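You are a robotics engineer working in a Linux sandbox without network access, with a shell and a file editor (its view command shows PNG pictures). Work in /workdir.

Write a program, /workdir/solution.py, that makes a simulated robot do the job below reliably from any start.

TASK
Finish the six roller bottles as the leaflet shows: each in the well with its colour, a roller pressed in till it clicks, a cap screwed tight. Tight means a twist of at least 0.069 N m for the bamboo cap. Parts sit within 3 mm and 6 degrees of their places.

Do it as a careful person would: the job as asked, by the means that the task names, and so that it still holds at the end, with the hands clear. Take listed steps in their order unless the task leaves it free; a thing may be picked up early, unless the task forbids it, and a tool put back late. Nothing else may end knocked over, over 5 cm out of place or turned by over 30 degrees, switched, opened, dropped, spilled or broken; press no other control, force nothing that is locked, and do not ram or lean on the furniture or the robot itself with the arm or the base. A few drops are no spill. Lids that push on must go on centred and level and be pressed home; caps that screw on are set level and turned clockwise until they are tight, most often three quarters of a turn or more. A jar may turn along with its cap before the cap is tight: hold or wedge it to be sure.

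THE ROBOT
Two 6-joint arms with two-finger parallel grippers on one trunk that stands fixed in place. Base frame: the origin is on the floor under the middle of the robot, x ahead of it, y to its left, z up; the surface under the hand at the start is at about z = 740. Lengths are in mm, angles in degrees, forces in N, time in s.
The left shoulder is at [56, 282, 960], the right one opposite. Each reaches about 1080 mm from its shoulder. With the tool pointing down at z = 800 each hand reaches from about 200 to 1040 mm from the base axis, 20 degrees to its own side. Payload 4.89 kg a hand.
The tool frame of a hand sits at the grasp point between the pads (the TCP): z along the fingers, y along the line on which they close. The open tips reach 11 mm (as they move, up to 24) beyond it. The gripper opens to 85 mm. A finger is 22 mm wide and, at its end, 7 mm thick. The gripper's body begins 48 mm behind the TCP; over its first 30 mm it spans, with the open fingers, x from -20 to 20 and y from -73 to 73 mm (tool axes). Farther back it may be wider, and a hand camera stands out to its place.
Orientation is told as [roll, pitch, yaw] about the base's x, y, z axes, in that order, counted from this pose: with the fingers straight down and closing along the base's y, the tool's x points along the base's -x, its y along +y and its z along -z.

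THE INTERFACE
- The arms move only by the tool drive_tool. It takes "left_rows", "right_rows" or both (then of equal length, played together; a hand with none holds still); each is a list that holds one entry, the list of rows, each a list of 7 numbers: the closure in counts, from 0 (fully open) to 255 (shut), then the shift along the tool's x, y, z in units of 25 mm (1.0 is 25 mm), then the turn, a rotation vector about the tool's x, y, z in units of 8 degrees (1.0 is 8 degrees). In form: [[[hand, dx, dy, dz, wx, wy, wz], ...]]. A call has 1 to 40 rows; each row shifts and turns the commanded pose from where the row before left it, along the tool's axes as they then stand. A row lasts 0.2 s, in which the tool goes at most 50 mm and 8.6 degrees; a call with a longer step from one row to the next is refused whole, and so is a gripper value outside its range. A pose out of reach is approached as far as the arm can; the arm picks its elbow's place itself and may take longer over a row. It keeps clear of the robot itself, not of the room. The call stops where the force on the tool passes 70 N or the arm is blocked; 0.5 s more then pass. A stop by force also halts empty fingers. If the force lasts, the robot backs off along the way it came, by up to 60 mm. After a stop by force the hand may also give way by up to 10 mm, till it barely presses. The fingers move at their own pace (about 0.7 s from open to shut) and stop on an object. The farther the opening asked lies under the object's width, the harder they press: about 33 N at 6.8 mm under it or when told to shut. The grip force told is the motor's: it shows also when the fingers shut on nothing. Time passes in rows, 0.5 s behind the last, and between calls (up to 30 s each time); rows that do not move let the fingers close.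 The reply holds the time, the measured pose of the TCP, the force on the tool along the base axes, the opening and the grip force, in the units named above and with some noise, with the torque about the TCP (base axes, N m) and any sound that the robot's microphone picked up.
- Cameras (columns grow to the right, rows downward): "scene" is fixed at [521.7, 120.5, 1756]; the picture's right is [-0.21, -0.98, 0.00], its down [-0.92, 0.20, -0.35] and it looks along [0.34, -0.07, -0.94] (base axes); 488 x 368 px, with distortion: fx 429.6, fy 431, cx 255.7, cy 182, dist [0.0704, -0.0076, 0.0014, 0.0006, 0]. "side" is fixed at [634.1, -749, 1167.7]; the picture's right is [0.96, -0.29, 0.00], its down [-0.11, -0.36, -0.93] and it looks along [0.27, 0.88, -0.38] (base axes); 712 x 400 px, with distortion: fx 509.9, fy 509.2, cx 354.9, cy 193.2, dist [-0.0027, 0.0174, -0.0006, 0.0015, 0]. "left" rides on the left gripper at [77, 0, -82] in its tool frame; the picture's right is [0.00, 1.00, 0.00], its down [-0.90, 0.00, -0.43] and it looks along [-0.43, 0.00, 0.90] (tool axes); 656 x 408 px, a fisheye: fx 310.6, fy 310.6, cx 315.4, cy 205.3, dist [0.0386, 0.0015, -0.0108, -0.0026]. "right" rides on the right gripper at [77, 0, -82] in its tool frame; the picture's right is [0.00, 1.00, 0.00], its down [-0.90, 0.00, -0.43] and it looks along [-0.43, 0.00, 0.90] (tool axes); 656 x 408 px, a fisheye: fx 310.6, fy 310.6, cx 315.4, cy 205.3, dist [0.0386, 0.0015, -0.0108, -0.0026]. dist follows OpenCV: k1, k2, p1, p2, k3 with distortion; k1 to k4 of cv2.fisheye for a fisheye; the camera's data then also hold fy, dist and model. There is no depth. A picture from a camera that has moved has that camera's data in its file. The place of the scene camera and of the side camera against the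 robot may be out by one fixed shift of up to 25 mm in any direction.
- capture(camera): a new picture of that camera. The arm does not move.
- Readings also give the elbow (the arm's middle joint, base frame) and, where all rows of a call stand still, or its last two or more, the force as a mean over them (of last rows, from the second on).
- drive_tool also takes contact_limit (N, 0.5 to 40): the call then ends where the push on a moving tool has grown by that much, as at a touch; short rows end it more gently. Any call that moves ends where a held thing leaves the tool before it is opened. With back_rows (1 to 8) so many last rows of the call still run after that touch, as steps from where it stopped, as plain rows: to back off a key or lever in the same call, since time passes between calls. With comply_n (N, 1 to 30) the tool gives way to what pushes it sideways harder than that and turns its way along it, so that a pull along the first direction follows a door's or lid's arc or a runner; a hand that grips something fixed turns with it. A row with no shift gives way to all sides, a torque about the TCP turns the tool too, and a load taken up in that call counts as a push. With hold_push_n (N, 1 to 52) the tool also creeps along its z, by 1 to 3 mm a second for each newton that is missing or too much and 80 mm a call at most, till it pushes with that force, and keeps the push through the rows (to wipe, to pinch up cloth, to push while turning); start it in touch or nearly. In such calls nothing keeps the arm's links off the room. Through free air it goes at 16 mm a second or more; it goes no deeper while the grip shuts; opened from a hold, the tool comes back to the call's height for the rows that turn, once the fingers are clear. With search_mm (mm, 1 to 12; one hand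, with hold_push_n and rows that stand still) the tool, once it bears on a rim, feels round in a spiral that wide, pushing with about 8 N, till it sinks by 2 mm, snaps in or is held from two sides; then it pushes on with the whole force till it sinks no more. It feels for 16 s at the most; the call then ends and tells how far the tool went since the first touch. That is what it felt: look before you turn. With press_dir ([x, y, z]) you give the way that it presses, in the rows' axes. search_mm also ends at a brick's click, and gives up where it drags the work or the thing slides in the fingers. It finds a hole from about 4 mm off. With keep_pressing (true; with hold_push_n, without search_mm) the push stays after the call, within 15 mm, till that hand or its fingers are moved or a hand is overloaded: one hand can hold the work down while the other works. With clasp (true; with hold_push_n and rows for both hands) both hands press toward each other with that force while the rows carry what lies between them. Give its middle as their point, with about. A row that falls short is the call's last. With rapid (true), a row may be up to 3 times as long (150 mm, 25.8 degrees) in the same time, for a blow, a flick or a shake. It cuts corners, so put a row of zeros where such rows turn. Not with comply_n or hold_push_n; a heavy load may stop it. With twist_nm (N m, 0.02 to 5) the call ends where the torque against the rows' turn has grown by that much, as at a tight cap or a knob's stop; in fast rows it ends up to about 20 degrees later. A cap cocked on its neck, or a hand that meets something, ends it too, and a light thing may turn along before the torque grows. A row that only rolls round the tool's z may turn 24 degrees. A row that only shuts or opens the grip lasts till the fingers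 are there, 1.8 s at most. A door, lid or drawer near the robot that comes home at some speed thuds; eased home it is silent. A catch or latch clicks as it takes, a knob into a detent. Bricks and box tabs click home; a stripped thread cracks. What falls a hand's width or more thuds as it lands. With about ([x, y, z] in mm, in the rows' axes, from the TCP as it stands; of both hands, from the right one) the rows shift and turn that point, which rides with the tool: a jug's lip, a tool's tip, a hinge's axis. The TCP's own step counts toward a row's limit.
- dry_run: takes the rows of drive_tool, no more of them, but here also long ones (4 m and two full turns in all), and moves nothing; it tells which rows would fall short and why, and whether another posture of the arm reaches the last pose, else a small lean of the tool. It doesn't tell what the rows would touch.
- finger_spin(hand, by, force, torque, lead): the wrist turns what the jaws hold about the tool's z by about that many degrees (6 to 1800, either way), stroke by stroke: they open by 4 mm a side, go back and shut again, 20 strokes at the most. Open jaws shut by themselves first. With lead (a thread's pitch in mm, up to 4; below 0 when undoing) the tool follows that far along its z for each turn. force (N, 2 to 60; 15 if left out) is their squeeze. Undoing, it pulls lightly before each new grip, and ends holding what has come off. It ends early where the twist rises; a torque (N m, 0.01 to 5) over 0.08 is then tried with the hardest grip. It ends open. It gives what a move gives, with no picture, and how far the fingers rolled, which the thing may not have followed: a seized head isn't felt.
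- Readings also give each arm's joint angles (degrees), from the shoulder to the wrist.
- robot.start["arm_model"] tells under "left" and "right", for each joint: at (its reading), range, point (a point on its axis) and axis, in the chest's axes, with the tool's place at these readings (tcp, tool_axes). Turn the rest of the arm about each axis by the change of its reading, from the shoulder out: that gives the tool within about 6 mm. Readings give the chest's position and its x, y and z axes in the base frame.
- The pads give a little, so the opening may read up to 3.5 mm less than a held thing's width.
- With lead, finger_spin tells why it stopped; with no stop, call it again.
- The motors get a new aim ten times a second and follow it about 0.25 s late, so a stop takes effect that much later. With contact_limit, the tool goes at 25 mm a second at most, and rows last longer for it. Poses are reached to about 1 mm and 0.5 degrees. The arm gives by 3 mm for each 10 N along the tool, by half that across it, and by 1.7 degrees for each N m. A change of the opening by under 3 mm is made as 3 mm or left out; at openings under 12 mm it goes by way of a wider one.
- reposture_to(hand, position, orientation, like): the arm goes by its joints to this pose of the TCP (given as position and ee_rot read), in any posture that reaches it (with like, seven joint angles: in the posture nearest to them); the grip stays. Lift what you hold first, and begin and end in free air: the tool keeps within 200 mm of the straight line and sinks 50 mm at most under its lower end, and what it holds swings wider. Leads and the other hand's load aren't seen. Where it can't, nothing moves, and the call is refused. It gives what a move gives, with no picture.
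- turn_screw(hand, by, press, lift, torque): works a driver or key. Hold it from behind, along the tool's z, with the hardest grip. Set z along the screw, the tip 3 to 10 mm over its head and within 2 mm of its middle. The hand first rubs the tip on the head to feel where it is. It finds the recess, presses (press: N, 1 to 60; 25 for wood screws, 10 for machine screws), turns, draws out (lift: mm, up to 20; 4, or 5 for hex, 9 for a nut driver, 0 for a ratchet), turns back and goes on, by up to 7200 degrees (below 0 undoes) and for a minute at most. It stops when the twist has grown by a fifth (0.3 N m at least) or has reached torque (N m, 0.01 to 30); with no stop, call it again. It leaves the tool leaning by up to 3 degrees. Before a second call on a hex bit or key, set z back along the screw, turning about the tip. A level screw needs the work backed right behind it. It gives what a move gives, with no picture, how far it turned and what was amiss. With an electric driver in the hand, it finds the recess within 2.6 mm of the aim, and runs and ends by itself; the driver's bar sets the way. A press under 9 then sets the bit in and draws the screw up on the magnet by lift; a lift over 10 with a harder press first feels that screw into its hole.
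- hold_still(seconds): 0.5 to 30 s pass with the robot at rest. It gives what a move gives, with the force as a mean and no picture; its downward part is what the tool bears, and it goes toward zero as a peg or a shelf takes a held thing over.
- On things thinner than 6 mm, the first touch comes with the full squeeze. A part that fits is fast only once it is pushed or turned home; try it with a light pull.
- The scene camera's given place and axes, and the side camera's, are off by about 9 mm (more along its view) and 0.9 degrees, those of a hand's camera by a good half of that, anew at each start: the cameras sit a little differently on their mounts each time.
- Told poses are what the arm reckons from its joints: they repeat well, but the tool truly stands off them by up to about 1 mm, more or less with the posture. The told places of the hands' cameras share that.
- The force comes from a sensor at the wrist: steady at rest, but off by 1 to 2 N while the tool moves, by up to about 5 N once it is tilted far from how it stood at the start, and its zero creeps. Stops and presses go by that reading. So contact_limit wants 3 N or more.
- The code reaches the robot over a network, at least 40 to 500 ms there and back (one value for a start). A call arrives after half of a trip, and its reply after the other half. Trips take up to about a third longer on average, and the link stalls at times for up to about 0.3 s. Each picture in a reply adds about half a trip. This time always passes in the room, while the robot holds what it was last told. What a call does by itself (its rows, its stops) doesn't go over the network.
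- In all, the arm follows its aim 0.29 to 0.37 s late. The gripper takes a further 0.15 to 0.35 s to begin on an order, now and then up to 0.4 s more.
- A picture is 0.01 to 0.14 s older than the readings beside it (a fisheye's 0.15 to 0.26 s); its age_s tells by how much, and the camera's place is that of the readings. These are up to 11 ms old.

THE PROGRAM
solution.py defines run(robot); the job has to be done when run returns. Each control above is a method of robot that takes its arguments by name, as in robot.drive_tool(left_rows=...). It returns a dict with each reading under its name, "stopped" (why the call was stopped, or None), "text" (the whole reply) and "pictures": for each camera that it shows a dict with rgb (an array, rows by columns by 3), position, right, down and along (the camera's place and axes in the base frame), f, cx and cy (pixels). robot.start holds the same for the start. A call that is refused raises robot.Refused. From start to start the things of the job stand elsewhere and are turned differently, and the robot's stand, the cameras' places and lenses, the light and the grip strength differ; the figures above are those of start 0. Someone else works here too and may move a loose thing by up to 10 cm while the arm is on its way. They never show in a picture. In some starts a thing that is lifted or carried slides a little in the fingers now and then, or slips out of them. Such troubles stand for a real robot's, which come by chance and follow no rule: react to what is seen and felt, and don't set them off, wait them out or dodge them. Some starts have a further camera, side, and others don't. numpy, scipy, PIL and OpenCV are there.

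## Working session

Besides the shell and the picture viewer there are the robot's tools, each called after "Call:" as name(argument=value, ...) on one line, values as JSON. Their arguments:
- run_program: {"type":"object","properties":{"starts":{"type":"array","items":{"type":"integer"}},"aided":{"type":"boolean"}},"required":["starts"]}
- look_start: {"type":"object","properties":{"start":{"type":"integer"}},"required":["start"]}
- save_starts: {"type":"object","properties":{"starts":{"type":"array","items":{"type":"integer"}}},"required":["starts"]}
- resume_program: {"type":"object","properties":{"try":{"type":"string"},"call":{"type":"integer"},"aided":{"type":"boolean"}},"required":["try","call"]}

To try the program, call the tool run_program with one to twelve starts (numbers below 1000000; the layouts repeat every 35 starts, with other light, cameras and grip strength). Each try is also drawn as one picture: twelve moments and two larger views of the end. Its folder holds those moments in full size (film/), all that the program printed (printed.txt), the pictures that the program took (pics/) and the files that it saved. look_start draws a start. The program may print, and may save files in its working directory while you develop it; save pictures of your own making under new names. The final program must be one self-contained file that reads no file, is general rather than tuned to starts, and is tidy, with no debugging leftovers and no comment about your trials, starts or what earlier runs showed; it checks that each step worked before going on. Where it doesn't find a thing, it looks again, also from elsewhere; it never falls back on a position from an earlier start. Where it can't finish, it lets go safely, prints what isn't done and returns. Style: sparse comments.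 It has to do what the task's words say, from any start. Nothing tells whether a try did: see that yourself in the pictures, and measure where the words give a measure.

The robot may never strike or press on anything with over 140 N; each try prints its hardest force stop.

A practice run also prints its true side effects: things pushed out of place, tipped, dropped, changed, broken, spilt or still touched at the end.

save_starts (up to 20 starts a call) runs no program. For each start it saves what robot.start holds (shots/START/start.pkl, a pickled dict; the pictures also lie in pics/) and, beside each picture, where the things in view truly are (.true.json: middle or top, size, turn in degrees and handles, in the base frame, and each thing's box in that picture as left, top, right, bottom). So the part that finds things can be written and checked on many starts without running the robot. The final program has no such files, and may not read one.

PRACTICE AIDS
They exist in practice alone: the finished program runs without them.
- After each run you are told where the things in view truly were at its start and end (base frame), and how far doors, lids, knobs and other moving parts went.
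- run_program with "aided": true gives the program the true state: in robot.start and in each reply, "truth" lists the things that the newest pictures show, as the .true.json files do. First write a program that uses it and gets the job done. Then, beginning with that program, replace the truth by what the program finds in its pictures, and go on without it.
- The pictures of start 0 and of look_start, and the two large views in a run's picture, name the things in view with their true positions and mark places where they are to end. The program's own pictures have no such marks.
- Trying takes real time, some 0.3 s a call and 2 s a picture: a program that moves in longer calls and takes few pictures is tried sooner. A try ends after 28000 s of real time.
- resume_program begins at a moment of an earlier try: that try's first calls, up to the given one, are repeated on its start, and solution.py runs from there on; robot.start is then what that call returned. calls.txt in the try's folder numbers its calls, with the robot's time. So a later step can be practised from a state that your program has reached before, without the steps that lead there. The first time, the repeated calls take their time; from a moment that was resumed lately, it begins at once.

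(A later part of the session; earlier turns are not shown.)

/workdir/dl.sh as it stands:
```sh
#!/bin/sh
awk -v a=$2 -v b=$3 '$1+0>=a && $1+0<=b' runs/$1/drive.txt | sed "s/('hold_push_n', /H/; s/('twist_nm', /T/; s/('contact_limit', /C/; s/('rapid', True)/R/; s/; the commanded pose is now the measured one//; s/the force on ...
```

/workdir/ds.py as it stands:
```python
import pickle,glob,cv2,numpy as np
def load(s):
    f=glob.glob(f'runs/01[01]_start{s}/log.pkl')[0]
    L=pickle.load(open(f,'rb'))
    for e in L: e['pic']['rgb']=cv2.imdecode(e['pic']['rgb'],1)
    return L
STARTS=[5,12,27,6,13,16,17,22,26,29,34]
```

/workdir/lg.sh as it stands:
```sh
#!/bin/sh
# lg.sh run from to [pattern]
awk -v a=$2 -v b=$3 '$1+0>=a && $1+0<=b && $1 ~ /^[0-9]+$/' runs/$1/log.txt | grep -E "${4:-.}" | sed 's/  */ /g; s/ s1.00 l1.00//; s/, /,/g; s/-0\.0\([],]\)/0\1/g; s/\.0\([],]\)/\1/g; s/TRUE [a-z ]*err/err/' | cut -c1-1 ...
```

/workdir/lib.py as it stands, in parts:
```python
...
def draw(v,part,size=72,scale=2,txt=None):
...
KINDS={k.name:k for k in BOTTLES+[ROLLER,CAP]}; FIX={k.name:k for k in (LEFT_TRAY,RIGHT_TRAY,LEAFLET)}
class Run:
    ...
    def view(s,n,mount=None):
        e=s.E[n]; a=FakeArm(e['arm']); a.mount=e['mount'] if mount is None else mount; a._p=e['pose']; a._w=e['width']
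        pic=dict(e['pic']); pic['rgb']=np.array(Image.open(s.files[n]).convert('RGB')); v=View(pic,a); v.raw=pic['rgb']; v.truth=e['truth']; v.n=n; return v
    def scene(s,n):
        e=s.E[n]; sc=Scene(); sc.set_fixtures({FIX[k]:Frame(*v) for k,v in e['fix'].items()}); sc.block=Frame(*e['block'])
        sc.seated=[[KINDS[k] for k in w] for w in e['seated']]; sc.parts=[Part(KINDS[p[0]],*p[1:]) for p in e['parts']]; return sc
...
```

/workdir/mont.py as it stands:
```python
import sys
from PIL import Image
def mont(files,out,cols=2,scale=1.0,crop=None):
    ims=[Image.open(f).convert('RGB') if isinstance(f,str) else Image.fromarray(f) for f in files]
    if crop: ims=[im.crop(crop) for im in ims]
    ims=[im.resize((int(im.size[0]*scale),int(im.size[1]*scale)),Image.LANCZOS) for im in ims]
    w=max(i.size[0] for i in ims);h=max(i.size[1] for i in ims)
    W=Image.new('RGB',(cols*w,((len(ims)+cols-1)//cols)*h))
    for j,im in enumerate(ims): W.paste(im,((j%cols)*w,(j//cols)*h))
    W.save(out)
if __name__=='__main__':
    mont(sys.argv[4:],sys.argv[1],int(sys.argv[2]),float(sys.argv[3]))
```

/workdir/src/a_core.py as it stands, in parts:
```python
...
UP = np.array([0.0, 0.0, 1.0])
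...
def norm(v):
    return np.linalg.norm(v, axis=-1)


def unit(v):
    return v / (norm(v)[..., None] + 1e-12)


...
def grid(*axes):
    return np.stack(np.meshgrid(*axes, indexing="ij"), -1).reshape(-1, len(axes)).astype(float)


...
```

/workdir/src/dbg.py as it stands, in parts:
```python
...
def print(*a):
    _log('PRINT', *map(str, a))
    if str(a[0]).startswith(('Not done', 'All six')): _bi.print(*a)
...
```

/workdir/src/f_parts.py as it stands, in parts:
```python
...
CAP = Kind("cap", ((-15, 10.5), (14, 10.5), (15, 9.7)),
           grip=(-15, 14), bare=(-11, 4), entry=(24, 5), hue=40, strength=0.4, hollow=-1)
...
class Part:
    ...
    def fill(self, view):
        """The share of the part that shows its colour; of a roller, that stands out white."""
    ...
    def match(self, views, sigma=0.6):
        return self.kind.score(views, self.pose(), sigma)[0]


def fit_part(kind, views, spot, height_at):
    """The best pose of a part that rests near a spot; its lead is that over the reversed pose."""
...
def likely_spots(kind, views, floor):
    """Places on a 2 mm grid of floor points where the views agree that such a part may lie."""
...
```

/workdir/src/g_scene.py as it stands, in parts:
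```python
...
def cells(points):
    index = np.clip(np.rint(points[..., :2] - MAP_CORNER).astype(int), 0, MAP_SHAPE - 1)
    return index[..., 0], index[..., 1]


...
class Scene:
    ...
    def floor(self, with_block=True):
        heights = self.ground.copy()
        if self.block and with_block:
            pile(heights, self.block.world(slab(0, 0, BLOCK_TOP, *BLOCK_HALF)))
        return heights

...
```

View /workdir/v/a.png

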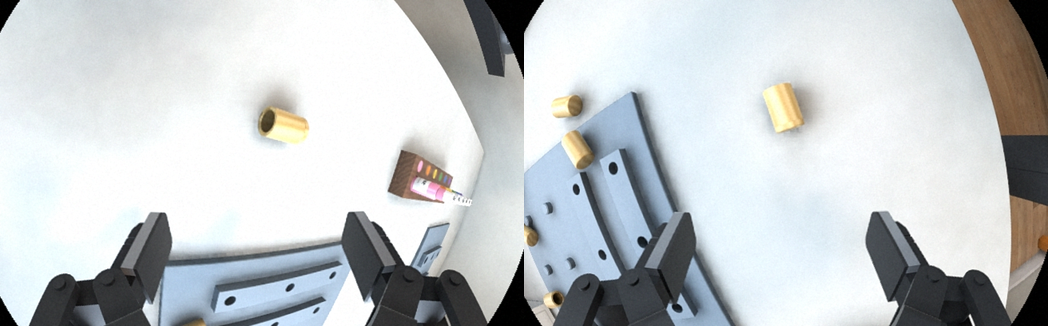

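```bash
cd /workdir && for s in 3 4 10 14; do echo == $s; grep -B4 '!! pick the fingers met' runs/019_start$s/log.txt | grep -E '=inspect|pick <|=lower' | sed -E 's/ +/ /g; s/, /,/g; s/.*=inspect.* (v[0-9]+) (TRUE steel roller )?/\1 /; s/ s0.[0-9]+ l0.[0-9]+//; s/.*=lower \[.*\]/short/' | tr '\n' ' ' | sed -E 's/(short [0-9.]+) /\1\n/g'; grep '=survey' runs/019_start$s/log.txt | tail -1; done
```

```text
== 3
v67 err[-0.5,-0.5,-0.0] tilt94  288 pick <roller [747.5,-177.5,755.0] ax[-0.61,0.79,-0.07]> G(m4.1 right [751.6,-180.7,780.7] R[-18,-25,136] o25 b2.0 d0) short 5.44
v78 err[-0.3,-0.9,-0.0] tilt94  366 pick <roller [747.7,-176.9,755.0] ax[-0.62,0.78,-0.07]> G(m4.7 right [742.9,-163.9,779.3] R[-34,41,107] o20 b3.1 d1) short 9.89
v86 err[-0.2,-1.2,-0.0] tilt94  389 pick <roller [747.8,-177.2,755.0] ax[-0.61,0.79,-0.07]> G(m4.6 right [743.4,-162.0,777.9] R[36,-45,-78] o18 b3.9 d1) short 9.94
v88 err[-0.0,-0.6,-0.0] tilt94  398 pick <roller [747.0,-176.6,755.0] ax[-0.58,0.81,-0.07]> G(m4.5 left [748.3,-171.3,781.0] R[26,-12,-58] o22 b3.4 d0) short 9.90
v90 err[-0.2,-1.0,-0.0] tilt94  409 pick <roller [747.8,-177.0,755.0] ax[-0.59,0.81,-0.07]> G(m4.3 right [753.9,-181.5,780.5] R[18,30,-44] o26 b2.0 d0) short 5.72
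v92 err[-0.5,-0.6,-0.0] tilt94  418 pick <roller [747.5,-176.6,755.0] ax[-0.58,0.81,-0.07]> G(m3.9 right [748.1,-175.1,781.0] R[-26,16,120] o21 b2.8 d0) short 9.75
v96 err[0.5,0.2,-0.0] tilt94  431 pick <roller [748.5,-175.8,755.0] ax[-0.59,0.81,-0.07]> G(m4.7 right [735.2,-167.3,778.1] R[-36,-44,-29] o18 b4.0 d1) short 9.91
  52  =survey [F(814.7,440.3,0.0),F(974.4,118.0,2.0),F(808.3,-131.8,2.8)] 
== 4
v53 err[0.6,-1.4,-0.0] tilt94  196 pick <roller [690.6,-118.4,755.0] ax[-0.12,0.99,-0.07]> G(m5.6 right [691.9,-120.1,777.4] R[19,1,-81] o26 b4.0 d0) short 8.73
  52  =survey [F(809.5,427.9,-5.5),F(980.7,158.6,-0.2),F(815.5,-120.3,0.0)] 
== 10
v60 err[0.3,0.4,-0.0] tilt94  245 pick <roller [803.3,-84.6,755.0] ax[0.51,-0.86,-0.07]> G(m4.6 left [807.4,-90.7,778.9] R[17,-2,-61] o24 b2.2 d0) short 7.31
v83 err[0.2,0.8,-0.0] tilt94  405 pick <roller [802.2,-88.2,755.0] ax[0.47,-0.88,-0.07]> G(m4.6 right [813.2,-99.4,777.6] R[39,48,-33] o20 b3.2 d1) short 10.47
v85 err[-0.4,0.2,-0.0] tilt94  414 pick <roller [802.6,-87.8,755.0] ax[0.47,-0.88,-0.07]> G(m4.8 left [805.9,-88.7,779.2] R[-19,4,115] o22 b3.1 d0) short 9.49
v87 err[-0.0,0.5,-0.0] tilt94  425 pick <roller [803.0,-87.5,755.0] ax[0.48,-0.88,-0.07]> G(m4.4 left [805.5,-81.3,782.4] R[27,-23,-75] o26 b3.2 d0) short 9.94
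  52  =survey [F(861.8,443.0,-4.2),F(1030.7,161.1,-0.4),F(865.9,-119.5,0.4)] 
== 14
v82 err[-1.4,-0.3,-0.0] tilt94  353 pick <roller [741.6,-147.3,755.0] ax[0.59,0.8,-0.07]> G(m5.1 left [757.3,-140.4,778.8] R[-40,49,21] o27 b3.2 d1) short 10.96
v96 err[-0.1,-1.4,-0.0] tilt94  464 pick <roller [740.9,-153.4,755.0] ax[0.59,0.8,-0.07]> G(m4.4 left [752.9,-144.4,778.4] R[35,-42,-150] o18 b3.5 d1) short 10.58
v98 err[0.2,-0.6,-0.0] tilt94  475 pick <roller [745.2,-155.6,755.0] ax[0.6,0.8,-0.07]> G(m5.4 left [759.6,-149.1,780.0] R[-36,44,29] o27 b3.3 d1) short 10.60
  52  =survey [F(815.5,391.1,0.1),F(979.8,109.0,-0.1),F(810.8,-162.5,-1.7)] 
```

```bash
cd /workdir; F='fetch|mount [0-9]| inspect <|recover|PRINT|press_roller [0-9]|screw_cap [0-9]'; for x in "1 303 309" "1 552 558" "4 275 281" "10 229 235"; do set -- $x; ./lg.sh 019_start$1 $2 $3 'pick <|!!'; ./dl.sh 019_start$1 $3 $3; done; echo; ./lg.sh 019_start1 574 604 | grep -v -E "$F"; ./lg.sh 019_start7 330 360 | grep -v -E "$F"
```

```text
 304 pick <roller [607,287.1,747] ax[-1,0,-0.07] s0.29 l0.08> G(m7.8 left [593.1,286.9,765.8] R[0,-48,1] o27 b3.8 d1)
 309 =pick <roller [4,0,22.7] ax[0.72,0,-0.7]> 13.10
 309 !! mount there is no free way
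309 l n4 [] [592.8,286.5,795.4] [0.1,-48.1,1.0] [-3.0,-1.3,-1.1] [0.12,-0.43,0.08] 13.1  
 553 pick <cap [599.4,-279.4,750.5] ax[-1,0.01,0] s0.42 l0.04> G(m8.4 right [587.8,-279.2,766.2] R[0,-45,-1] o33 b6.5 d1)
 558 =pick <cap [2.9,0,19.8] ax[0.71,0,-0.7]> 20.00
 558 !! mount there is no free way
558 r n4 [] [587.9,-278.7,796.3] [0.0,-45.0,-0.9] [-0.5,0.0,-2.9] [-0.02,-0.45,-0.01] 20.0  
 276 pick <roller [589.9,-270.1,747] ax[-1,0,-0.07] s0.32 l0.11> G(m7.4 right [576.5,-268.9,766.7] R[0,-43,-5] o29 b3.7 d1)
 281 =pick <roller [3,0,23.5] ax[0.78,0,-0.63]> 13.20
 281 !! mount there is no free way
281 r n4 [] [576.1,-269.4,796.5] [0.0,-43.0,-5.4] [0.4,1.0,0.0] [-0.05,0.06,-0.12] 13.2  
 230 pick <roller [608.5,287,747] ax[-1,-0.04,-0.07] s0.33 l0.11> G(m8.0 left [594.2,286.4,765.6] R[0,-49,2] o27 b3.8 d1)
 235 =pick <roller [4.9,0,23] ax[0.71,0,-0.71]> 13.30
 235 !! mount there is no free way
235 l n4 [] [594.0,286.7,795.5] [0.3,-49.1,2.2] [1.6,-0.2,-1.4] [0.04,0.04,0.02] 13.3  

 574 SLIP [-0.1,-0.3,-0.2] tilt180 down [-0.7,0,0.7]
 575 =track_block v99 None 
 576 SLIP [0.4,-1,-0.2] tilt82 down [0,-0.2,1]
 577 =track_block v100 F(560.5,71.2,-90.0) err[0.5,0.2]
 577 =locate_block F(560.5,71.2,-90.0)
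 578 SLIP [-0.3,-0.7,-0.7] tilt180 down [-0.7,0,0.7]
 581 =lower [572.5,76.2,831.7] 23.19
 583 =push 8 [573.1,77.1,855.4]
 586 =track_block v101 None 
 587 SLIP [0.2,-0.2,0.1] tilt84 down [0,-0.2,1]
 588 =track_block v102 F(560.2,71.6,-90.0) err[0.2,0.6]
 588 =locate_block F(560.2,71.6,-90.0)
 589 SLIP [-0.4,-0.8,0] tilt180 down [-0.7,0,0.7]
 592 =lower [572.2,76.5,831.7] 23.49
 594 =push 8 [572.6,77.1,854.9]
 595 !! mount the cap did not go in
 597 SLIP [0.9,0.3,-0.6] tilt-0 down [0.7,0,0.7]
 599 =lower [545.3,-170,765.1] 0.51
 601 =set_down <cap [559.9,-170.6,750.1] ax[-1,0,0] s0.20 l1.00>
 330 SLIP [-1.1,-0.6,1.7] tilt1 down [-0.7,0,0.7]
 331 =track_block v73 None 
 333 =track_block v74 F(570.4,79.9,90.0) err[0.4,0.9]
 333 =locate_block F(570.4,79.9,90.0)
 334 SLIP [-2.9,-0.5,2.9] tilt1 down [-0.7,0,0.7]
 337 =lower [582.4,137.3,826.3] 6.92
 339 =push 8 [583.5,137.9,833]
 342 =track_block v75 None 
 344 =track_block v76 F(570.3,79.5,90.0) err[0.3,0.5]
 344 =locate_block F(570.3,79.5,90.0)
 348 =lower [582.3,136.9,826.3] 6.82
 350 =push 8 [581.2,137.7,832.9]
 351 !! mount the roller did not go in
 356 =lower [586.7,-276.4,766.4] 1.80
 358 =set_down <roller [599.9,-279.8,748] ax[-0.96,0.26,0.01] s0.20 l1.00>
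```

```bash
cd /workdir && F='fetch|mount [0-9]|recover|PRINT|press_roller [0-9]|screw_cap [0-9]|seat_bottle [0-9]'; ./lg.sh 019_start17 140 232 'inspect|survey|!!|pick <' | cut -c1-140; grep -E '^ +<orange' runs/019_start17/log.txt;  ./lg.sh 019_start15 52 70 | grep -v -E "$F"; ./lg.sh 019_start8 1566 1640 'SLIP|INHAND|=inspect|push|!!'
```

```text
 141 =inspect <yellow bottle [951.4,305.3,780] ax[0,0,1] s0.41 l0.22> v42 err[0.4,0.3,0] tilt0
 141 pick <yellow bottle [951.4,305.3,780] ax[0,0,1] s0.41 l0.22> G(m9.4 left [949.7,305.3,797.8] R[0,0,0] o32 b9.3 d1)
 146 =pick <yellow bottle [-2.2,0,18] ax[0,0,-1]> 19.50
 155 inspect <orange bottle [904.5,274.7,780] ax[0,0,1] s0.28 l0.10>
 159 =inspect None v46 None
 159 survey left
 173 =survey [F(821.6,346,5.4),F(981.5,62.5,0.5),F(814.3,-219.7,0.3)] 
 173 inspect <orange bottle [903.3,276.2,780] ax[0,0,1] s0.30 l0.14>
 177 =inspect None v55 None
 177 survey right
 192 =survey [F(821.6,346,5.4),F(978.4,60.5,0.0),F(814.5,-219.8,-0.1)] 
 192 inspect <orange bottle [598.9,9.2,772.6] ax[-0.74,0.12,-0.66] s0.13 l0.01>
 204 =inspect None v68 None
 204 !! fetch no orange bottle was found
 205 survey left
 220 =survey [F(821.9,346.8,5.6),F(980.9,62.6,0.1),F(814.5,-219.8,-0.1)] 
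 220 inspect <orange bottle [903.4,275.4,780] ax[0,0,1] s0.27 l0.08>
 224 =inspect <orange bottle [903.4,275.9,780] ax[0,0,1] s0.39 l0.15> v77 err[-0.6,-0.1,0] tilt0
 224 pick <orange bottle [903.4,275.9,780] ax[0,0,1] s0.39 l0.15> G(m9.4 left [902.8,277.1,800.8] R[0,0,-63] o32 b9.7 d1)
 229 =pick <orange bottle [-1.1,0,21.3] ax[0,0,-1]> 19.90
          <orange bottle [903.7,275.5,780.0] ax[-0.0, -0.0, 1.0] s0.27 l0.13>
          <orange bottle [903.7,275.5,780.0] ax[-0.0, -0.0, 1.0] s0.27 l0.13>
          <orange bottle [903.3,276.2,780.0] ax[-0.0, 0.0, 1.0] s0.30 l0.14>
          <orange bottle [598.9,9.2,772.6] ax[-0.74, 0.12, -0.66] s0.13 l0.01>
          <orange bottle [903.4,275.4,780.0] ax[0.0, -0.0, 1.0] s0.27 l0.08>
 52 =survey [F(816,442.7,1.6),F(979.2,160.7,-0.0),F(814.9,-119.2,0.5)] 
 52 bring_block
 54 =track_block v25 F(754.2,147.4,205.3) err[-0.8,1.4]
 54 =locate_block F(754.2,147.4,205.3)
 58 =lower [778.2,158.8,765.1] 15.31
 58 !! take_block the fingers missed the block
 59 bring_block
 61 =track_block v26 None 
 61 =track_block v26 F(848.7,131.8,204.2) err[-0.3,1.8]
 63 =track_block v27 F(848.6,131.6,204.3) err[-0.4,1.6]
 65 =track_block v28 F(848.1,131.6,204.3) err[-0.9,1.6]
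 65 =locate_block F(848.1,131.6,204.3)
 68 =lower [834.4,125.4,765.7] 0.74
 69 =take_block right [[834.4,125.4,765.7],R[0,-15,24]] [[560,65,765.7],R[0,-15,90]]
1569 =inspect <cap [785.2,-257,758.5] ax[-0.99,-0.13,0] s0.45 l0.08> v266 err[1.2,1,0.5] tilt90
1574 INHAND [-0.3,-0.4,-0.3] tilt1 down [0.7,-0.2,0.7]
1575 SLIP [2,-0.4,2.5] tilt8 down [-0.7,0,0.7]
1577 SLIP [4.7,0.4,2.6] tilt-9 down [0,-0.2,1]
1579 SLIP [4.2,-0.6,2.5] tilt10 down [-0.7,0,0.7]
1584 =push 8 [577.8,198.9,856.6]
1589 SLIP [4.8,-0.4,1.9] tilt-9 down [0,-0.3,0.9]
1591 SLIP [4.5,-0.2,1.9] tilt9 down [-0.7,0,0.7]
1595 SLIP [2.5,-0.2,-0.8] tilt14 down [-0.8,0,0.7]
1596 =push 8 [576.7,202.2,842]
1597 !! mount the cap did not go in
1599 SLIP [2.1,0.1,-1.6] tilt17 down [0.7,0,0.7]
1608 =inspect <cap [807.7,-135.7,758.5] ax[-1,-0.06,0] s0.43 l0.07> v272 err[-0.3,1.3,0.5] tilt90
1613 INHAND [-0.1,0.4,0.7] tilt-0 down [0.7,0,0.7]
1614 SLIP [0.2,0,1.2] tilt180 down [-0.7,0,0.7]
1616 SLIP [-0.6,-0.4,0.5] tilt85 down [0,-0.2,1]
1618 SLIP [0,-0.2,1.3] tilt180 down [-0.7,0,0.7]
1623 =push 8 [576.4,205.4,854.3]
1628 SLIP [-0.4,-0.1,0.7] tilt95 down [-0.1,-0.2,1]
1630 SLIP [0.4,-0.3,1.5] tilt180 down [-0.7,0,0.7]
1635 =push 8 [576.9,202.9,854.3]
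1637 !! mount the cap did not go in
1639 SLIP [-0.1,-0.2,0.7] tilt0 down [0.7,0,0.7]
```

```bash
cd /workdir && ./lg.sh 019_start1 545 573 '=inspect'; cat > t32.py <<'E'
from lib import *
ims=[]
r=Run('019_start17'); sc=r.scene(45); H=sc.floor(); k=KINDS['orange bottle']; p=Part(k,[904,276,780],UP)
for ns in ((45,46),(54,55)):
    V=[r.view(n) for n in ns]
    xs,ys=(np.arange(c-145,c+145,2.0) for c in p.centre[:2]); floor=grid(xs,ys,[0]).reshape(len(xs),len(ys),3); floor[...,2]=ndimage.grey_opening(H[cells(floor)],8)
    S=likely_spots(k,V,floor)[:3]; print(S.tolist(),p.match(V,2),[p.fill(v) for v in V])
    for s in S: f=fit_part(k,V,s,lambda q:H[cells(q)]); print(' ',f.centre.round(),f.axis.round(2),f.score)
    ims+=[draw(v,p,110,2) for v in V]
for s,n in ((8,272),(1,98)):
    r=Run(f'019_start{s}'); V=[r.view(n-1),r.view(n)]; c=np.array([807.7,-135.7,758.5] if s==8 else [599.4,-279.4,750.5]); H=r.scene(n).floor()
    c=min([np.array(t['centre']) for t in V[1].truth if 'bamboo' in t['name']],key=lambda q:norm(q-c))
    f=fit_part(CAP,V,c-10*UP,lambda q:H[cells(q)]); print(f.centre,f.axis,f.score,f.lead,[round(float(unit(v.eye-c)@f.axis),2) for v in V])
    ims+=[draw(v,f,110,2) for v in V]
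mont(ims,'v/a.png',4,1)
E
python t32.py
```

```text
 553 =inspect <cap [599.4,-279.4,750.5] ax[-1,0.01,0] s0.42 l0.04> v96 err[0.4,0.6,0.5] tilt90
 568 =inspect <cap [865.6,-13.7,758.5] ax[-0.78,-0.63,0] s0.31 l0.03> v98 err[0.6,0.3,0.5] tilt90
[] 0.4136205282654879 [np.float64(0.5714285714285714), np.float64(0.9642857142857143)]
[[907.0, 295.0, 748.0]] 0.4108178805899557 [np.float64(0.5892857142857143), np.float64(0.9464285714285714)]
  [904. 275. 780.] [-0.  0.  1.] 0.3689563125829085
[ 807.78169954 -135.73196362  758.50000525] [-0.99813224 -0.06109031  0.        ] 0.43351978875380315 0.07204471005406266 [0.58, -0.16]
[ 603.64845835 -296.90629595  750.50000525] [ 0.60331107  0.79750596 -0.        ] 0.11963454290679904 0.019634541416682916 [0.88, 0.9]
```

View /workdir/v/a.png

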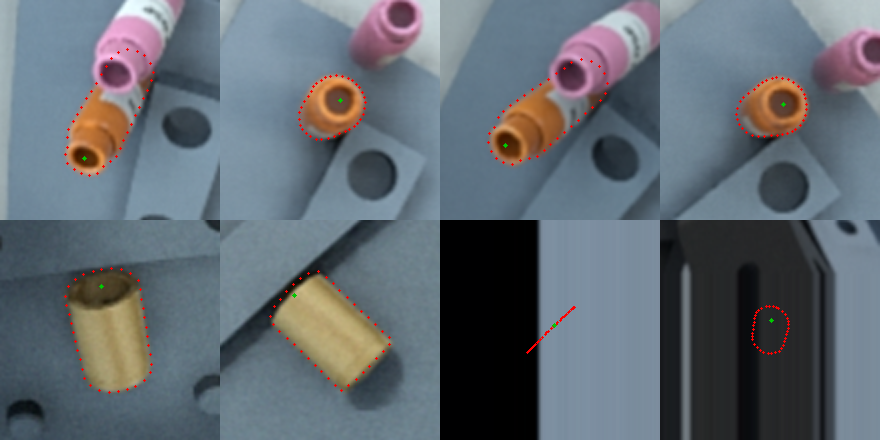

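```bash
cd /workdir; ls; wc -l src/*; cat build.sh
```

```text
__pycache__
build.sh
cal.pkl
cal0.pkl
dl.sh
ds.py
e1.py
ed.py
lg.sh
lib.py
mont.py
pics
pr.sh
runs
shots
solution.py
src
src_v1
start0
t1.py
t10.py
t11.py
t12.py
t13.py
t14.py
t15.py
t2.py
t20.py
t21.py
t22.py
t23.py
t3.py
t30.py
t31.py
t32.py
t33.py
t34.py
t4.py
t5.py
t6.py
t7.py
t8.py
t9.py
v
  151 src/a_core.py
  136 src/b_arm.py
   95 src/c_view.py
   45 src/collect.py
   95 src/d_block.py
   91 src/dbg.py
   80 src/e_fixed.py
  216 src/f_parts.py
  113 src/g_scene.py
  215 src/h_plan.py
  497 src/i_job.py
   65 src/x0.py
   12 src/x1.py
   21 src/x2.py
 1832 total
#!/bin/sh
# ./build.sh -> development build with logging; ./build.sh final -> the finished program
cd /workdir
if [ "$1" = final ]; then cat src/[a-i]_*.py > solution.py; else cat src/[a-i]_*.py src/dbg.py $1 > solution.py; fi
python -m py_compile solution.py && wc -l solution.py
```

```bash
cd /workdir; cat src/a_core.py src/b_arm.py
```

```text
"""Finishes six roller bottles: bottles into their wells, rollers pressed in, caps screwed tight.

Lengths are in mm, angles in degrees and forces in N, in the base frame unless said otherwise.
"""
from collections import namedtuple
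from contextlib import contextmanager, suppress
from dataclasses import dataclass
from functools import cache, lru_cache
from itertools import product

import cv2
import numpy as np
from scipy import ndimage
from scipy.optimize import least_squares, linear_sum_assignment
from scipy.spatial.transform import Rotation

TABLE = 740.0
UP = np.array([0.0, 0.0, 1.0])
TOOL_DOWN = np.diag([-1.0, 1.0, -1.0])
CAMERA_AT = np.array([77.0, 0.0, -82.0])
CAMERA_AXES = np.array([[0, 1, 0], [-0.9026, 0, -0.4305], [-0.4305, 0, 0.9026]]).T
OPEN = 85.5
RNG = np.random.default_rng(0)


class Setback(Exception):
    """A step did not work and has to be planned anew."""


# ---------------------------------------------------------------- geometry

def norm(v):
    return np.linalg.norm(v, axis=-1)


def unit(v):
    return v / (norm(v)[..., None] + 1e-12)


def dot(a, b):
    return np.sum(a * b, axis=-1)


def heading(deg):
    a = np.radians(deg)
    return np.stack([np.cos(a), np.sin(a), 0 * a], -1)


def azimuth(v):
    return np.degrees(np.arctan2(v[..., 1], v[..., 0]))


def wrap(deg):
    return (deg + 180) % 360 - 180


def angle(a, b):
    return np.degrees(np.arccos(np.clip(dot(unit(a), unit(b)), -1, 1)))


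def turn(rotvec):
    return Rotation.from_rotvec(np.array(rotvec, float), degrees=True).as_matrix()


def turn_between(R0, R1):
    return Rotation.from_matrix(np.swapaxes(R0, -1, -2) @ R1).as_rotvec(degrees=True)


def align(a, b):
    return turn(unit(np.cross(a, b)) * angle(a, b)[..., None])


def tool_axes(roll, pitch, yaw):
    angles = np.stack(np.broadcast_arrays(roll, pitch, yaw), -1)
    return Rotation.from_euler("xyz", angles, degrees=True).as_matrix() @ TOOL_DOWN


def at_height(p, z):
    return np.array([p[0], p[1], z], float)


def grid(*axes):
    return np.stack(np.meshgrid(*axes, indexing="ij"), -1).reshape(-1, len(axes)).astype(float)


def tip(width):
    """How far the finger tips reach beyond the TCP at this opening."""
    return np.sqrt(57.5 ** 2 - (width / 2 - 5.5) ** 2) - 33


class Frame:
    """A place and a turn about the vertical."""

    def __init__(self, origin, yaw):
        self.origin, self.yaw = np.array(origin, float), float(yaw)
        self.axes = turn(UP * yaw)

    def world(self, local):
        return self.origin + np.asarray(local, float) @ self.axes.T

    def local(self, world):
        return (world - self.origin) @ self.axes


class Linkage:
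    """Closed-form kinematics of one arm in its elbow-up posture."""

    UPPER, FORE, OFFSET, WRIST, TOOL = 425.0, 392.0, 134.0, 100.0, 242.0
    FOLDED = 290.0
    CROSSING = 280.0  # farther over the middle, the wrist would meet the other hand at rest

    def __init__(self, side):
        self.side = side
        self.base = np.array([60.0, 420.0 * side, 960.0])
        self.wall = np.inf

    def solve(self, p, R):
        """The arm's room to spare, the wrist's pitch, sway and roll, and the places of its joints."""
        z = R[..., 2]
        centre = p - self.TOOL * z - self.base
        lean = np.arcsin(np.clip(self.OFFSET / norm(centre[..., :2]), 0, 1))
        out = heading(azimuth(centre) + self.side * np.degrees(lean))
        across = np.cross(UP, out)
        link = unit(np.cross(z, across))
        wrist = centre - self.WRIST * link
        angles = np.degrees(np.stack([
            np.arctan2(link[..., 2], dot(link, out)),
            np.arcsin(np.clip(dot(z, across), -1, 1)),
            np.arctan2(dot(R[..., 1], link), -dot(R[..., 0], link))], -1))
        joints = self.base + np.stack([centre, wrist, wrist + across * self.side * self.OFFSET], -2)
        stretch, outward = np.hypot(dot(wrist, out), wrist[..., 2]), self.side * joints[..., 1]
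        spare = np.min([self.UPPER + self.FORE - stretch, stretch - self.FOLDED,
                        self.wall - outward.max(-1), self.CROSSING + outward.min(-1)], 0)
        return spare, angles, joints

    def reaches(self, p, R, margin=4.0):
        spare, angles, _ = self.solve(p, R)
        return (spare > margin) & np.all(np.abs(angles) < [72, 60, 167], -1)

    def axes(self, p, angles):
        """The tool's axes at p for a given pitch, sway and roll of the wrist."""
        pitch, sway, roll = np.radians(angles)
        rel = p - self.base
        aside = self.TOOL * np.sin(sway) - self.side * self.OFFSET
        out = heading(azimuth(rel) - np.degrees(np.arcsin(np.clip(aside / norm(rel[:2]), -1, 1))))
        link = out * np.cos(pitch) + UP * np.sin(pitch)
        z = (out * np.sin(pitch) - UP * np.cos(pitch)) * np.cos(sway) + np.cross(UP, out) * np.sin(sway)
        x = -link * np.cos(roll) - np.cross(z, link) * np.sin(roll)
        return np.stack([x, np.cross(z, x), z], -1)


# ---------------------------------------------------------------- arms

class Arm:
    """One arm with its gripper and camera."""

    def __init__(self, robot, name, readings):
        self.robot, self.name, self.readings = robot, name, readings
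        self.side = 1 if name == "left" else -1
        self.links = Linkage(self.side)
        self.mount = np.zeros(6)
        self.rest = np.array([480.0, 450 * self.side, 1050]), TOOL_DOWN
        self.opening = OPEN
        self.aim = self.pose()
        self.held = self.load = self.last_seen = self.lost = None
        self.sounds = ""

    def read(self, what):
        return self.readings[f"{self.name}_{what}"]

    def pose(self):
        return np.array(self.read("position"), float), tool_axes(*self.read("ee_rot"))

    def width(self):
        return self.read("grip_width")

    def row(self, shift=(0, 0, 0), spin=(0, 0, 0)):
        closure = round(float(np.clip(255 * (1 - self.opening / OPEN), 0, 255)))
        return [closure] + [float(v) / 25 for v in shift] + [float(v) / 8 for v in spin]

    def drive(self, rows, **options):
        for first in range(0, len(rows), 40):
            try:
                reply = self.robot.drive_tool(**{f"{self.name}_rows": [rows[first:first + 40]]}, **options)
            except self.robot.Refused as refusal:
                raise Setback(f"a move was refused: {refusal}")
            self.readings.update(reply)
            self.sounds += str(reply.get("heard") or "")
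            self.aim = self.pose()
            if reply["stopped"]:
                break
        return reply

    def path(self, start, stops, step=50.0, swing=18.0):
        """Poses along straight lines through the stops, the wrist kept within its range."""
        poses = [start]
        for p1, R1 in stops:
            p0, R0 = poses[-1]
            a0, a1 = self.links.solve(p0, R0)[1], self.links.solve(p1, R1)[1]
            spin = turn_between(R0, R1)
            direct = norm(spin) < 15 and abs(a1[2] - a0[2]) < 120
            sweep = norm(spin) if direct else max(norm(spin), norm(a1 - a0))
            count = int(max(1, np.ceil(np.hypot(norm(p1 - p0) / step, sweep / swing))))
            for t in np.arange(1, count + 1) / count:
                p = p0 + t * (p1 - p0)
                poses.append((p, R0 @ turn(t * spin) if direct else self.links.axes(p, a0 + t * (a1 - a0))))
        return poses

    def follow(self, stops, step=50.0, swing=18.0, settle=2, **options):
        poses = self.path(self.aim, stops, step, swing)
        steps = [(R0.T @ (p1 - p0), turn_between(R0, R1)) for (p0, R0), (p1, R1) in zip(poses, poses[1:])]
        if any(norm(shift) > 49 or norm(spin) > 8.5 for shift, spin in steps):
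            options["rapid"] = True
        reply = self.drive([self.row(*s) for s in steps] + [self.row()] * settle, **options)
        (p, R), (want_p, want_R) = self.pose(), poses[-1]
        off = turn_between(want_R, R)
        if not reply["stopped"] and norm(p - want_p) < 1.5 and norm(off) < 1:
            self.aim = want_p + 0.4 * (p - want_p), want_R @ turn(0.4 * off)
        return reply

    def go(self, *stops, **options):
        """Moves through free air and checks that the last stop is reached."""
        p, R = stops[-1]
        for _ in range(2):
            reply = self.follow(stops, **options)
            if reply["stopped"]:
                self.check_grip()
                raise Setback(f"the {self.name} arm was stopped: {reply['stopped']}")
            if norm(self.pose()[0] - p) < 2 and norm(turn_between(self.pose()[1], R)) < 1.5:
                return
            stops = stops[-1:]
        raise Setback(f"the {self.name} arm fell short")

    def lower(self, p):
        """Moves slowly to p until a touch holds the tool twice; tells how much of the way is left."""
        way, R, left = unit(p - self.aim[0]), self.aim[1], np.inf
        for _ in range(5):
            reply = self.follow([(p, R)], step=2.5, settle=0, contact_limit=4)
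            before, left = left, float((p - self.pose()[0]) @ way)
            if not reply["stopped"] or left < 0.7 or before - left < 0.7:
                break
        return left

    def push(self, force, **options):
        down = [float(v) for v in -self.aim[1][2]]
        self.drive([self.row()] * 8, hold_push_n=force, press_dir=down, **options)
        self.unload()

    def unload(self):
        """Takes back the give of the arm under a downward push."""
        self.drive([self.row(self.aim[1][2] * 0.4 * max(self.read("force")[2] - 3, 0))])

    def twist(self):
        """Turns the hand a little clockwise and tells the torque that has built up against it."""
        before = self.read("wrist_torque")[2]
        self.drive([self.row(spin=5 * UP)] * 9)
        return self.read("wrist_torque")[2] - before

    def release(self):
        self.held = None
        self.grip(min(self.width() + 10, OPEN))

    def check_grip(self):
        if self.held is not None:
            kind = self.held.kind
            if not -3.5 < self.width() - 2 * (kind.half if abs(self.held.axis[1]) > 0.7 else kind.radius) < 1.5:
                self.lost = self.last_seen
                self.held = None
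                raise Setback(f"the {kind.name} is not in the fingers")

    def points(self):
        """The hand with its load, in the tool frame."""
        loaded = self.held is not None or self.load is not None
        points = hand_points(round(self.width() if loaded else self.opening))[0]
        return np.concatenate([points, self.load if self.held is None else self.held.skin(7, 8)]) if loaded else points

    def grip(self, opening):
        self.opening, aim = opening, self.aim
        self.drive([self.row()])
        if norm(self.aim[0] - aim[0]) < 1.5:
            self.aim = aim
        return self.width()

    def picture(self):
        return View(self.robot.capture(camera=self.name)["pictures"][self.name], self)
```

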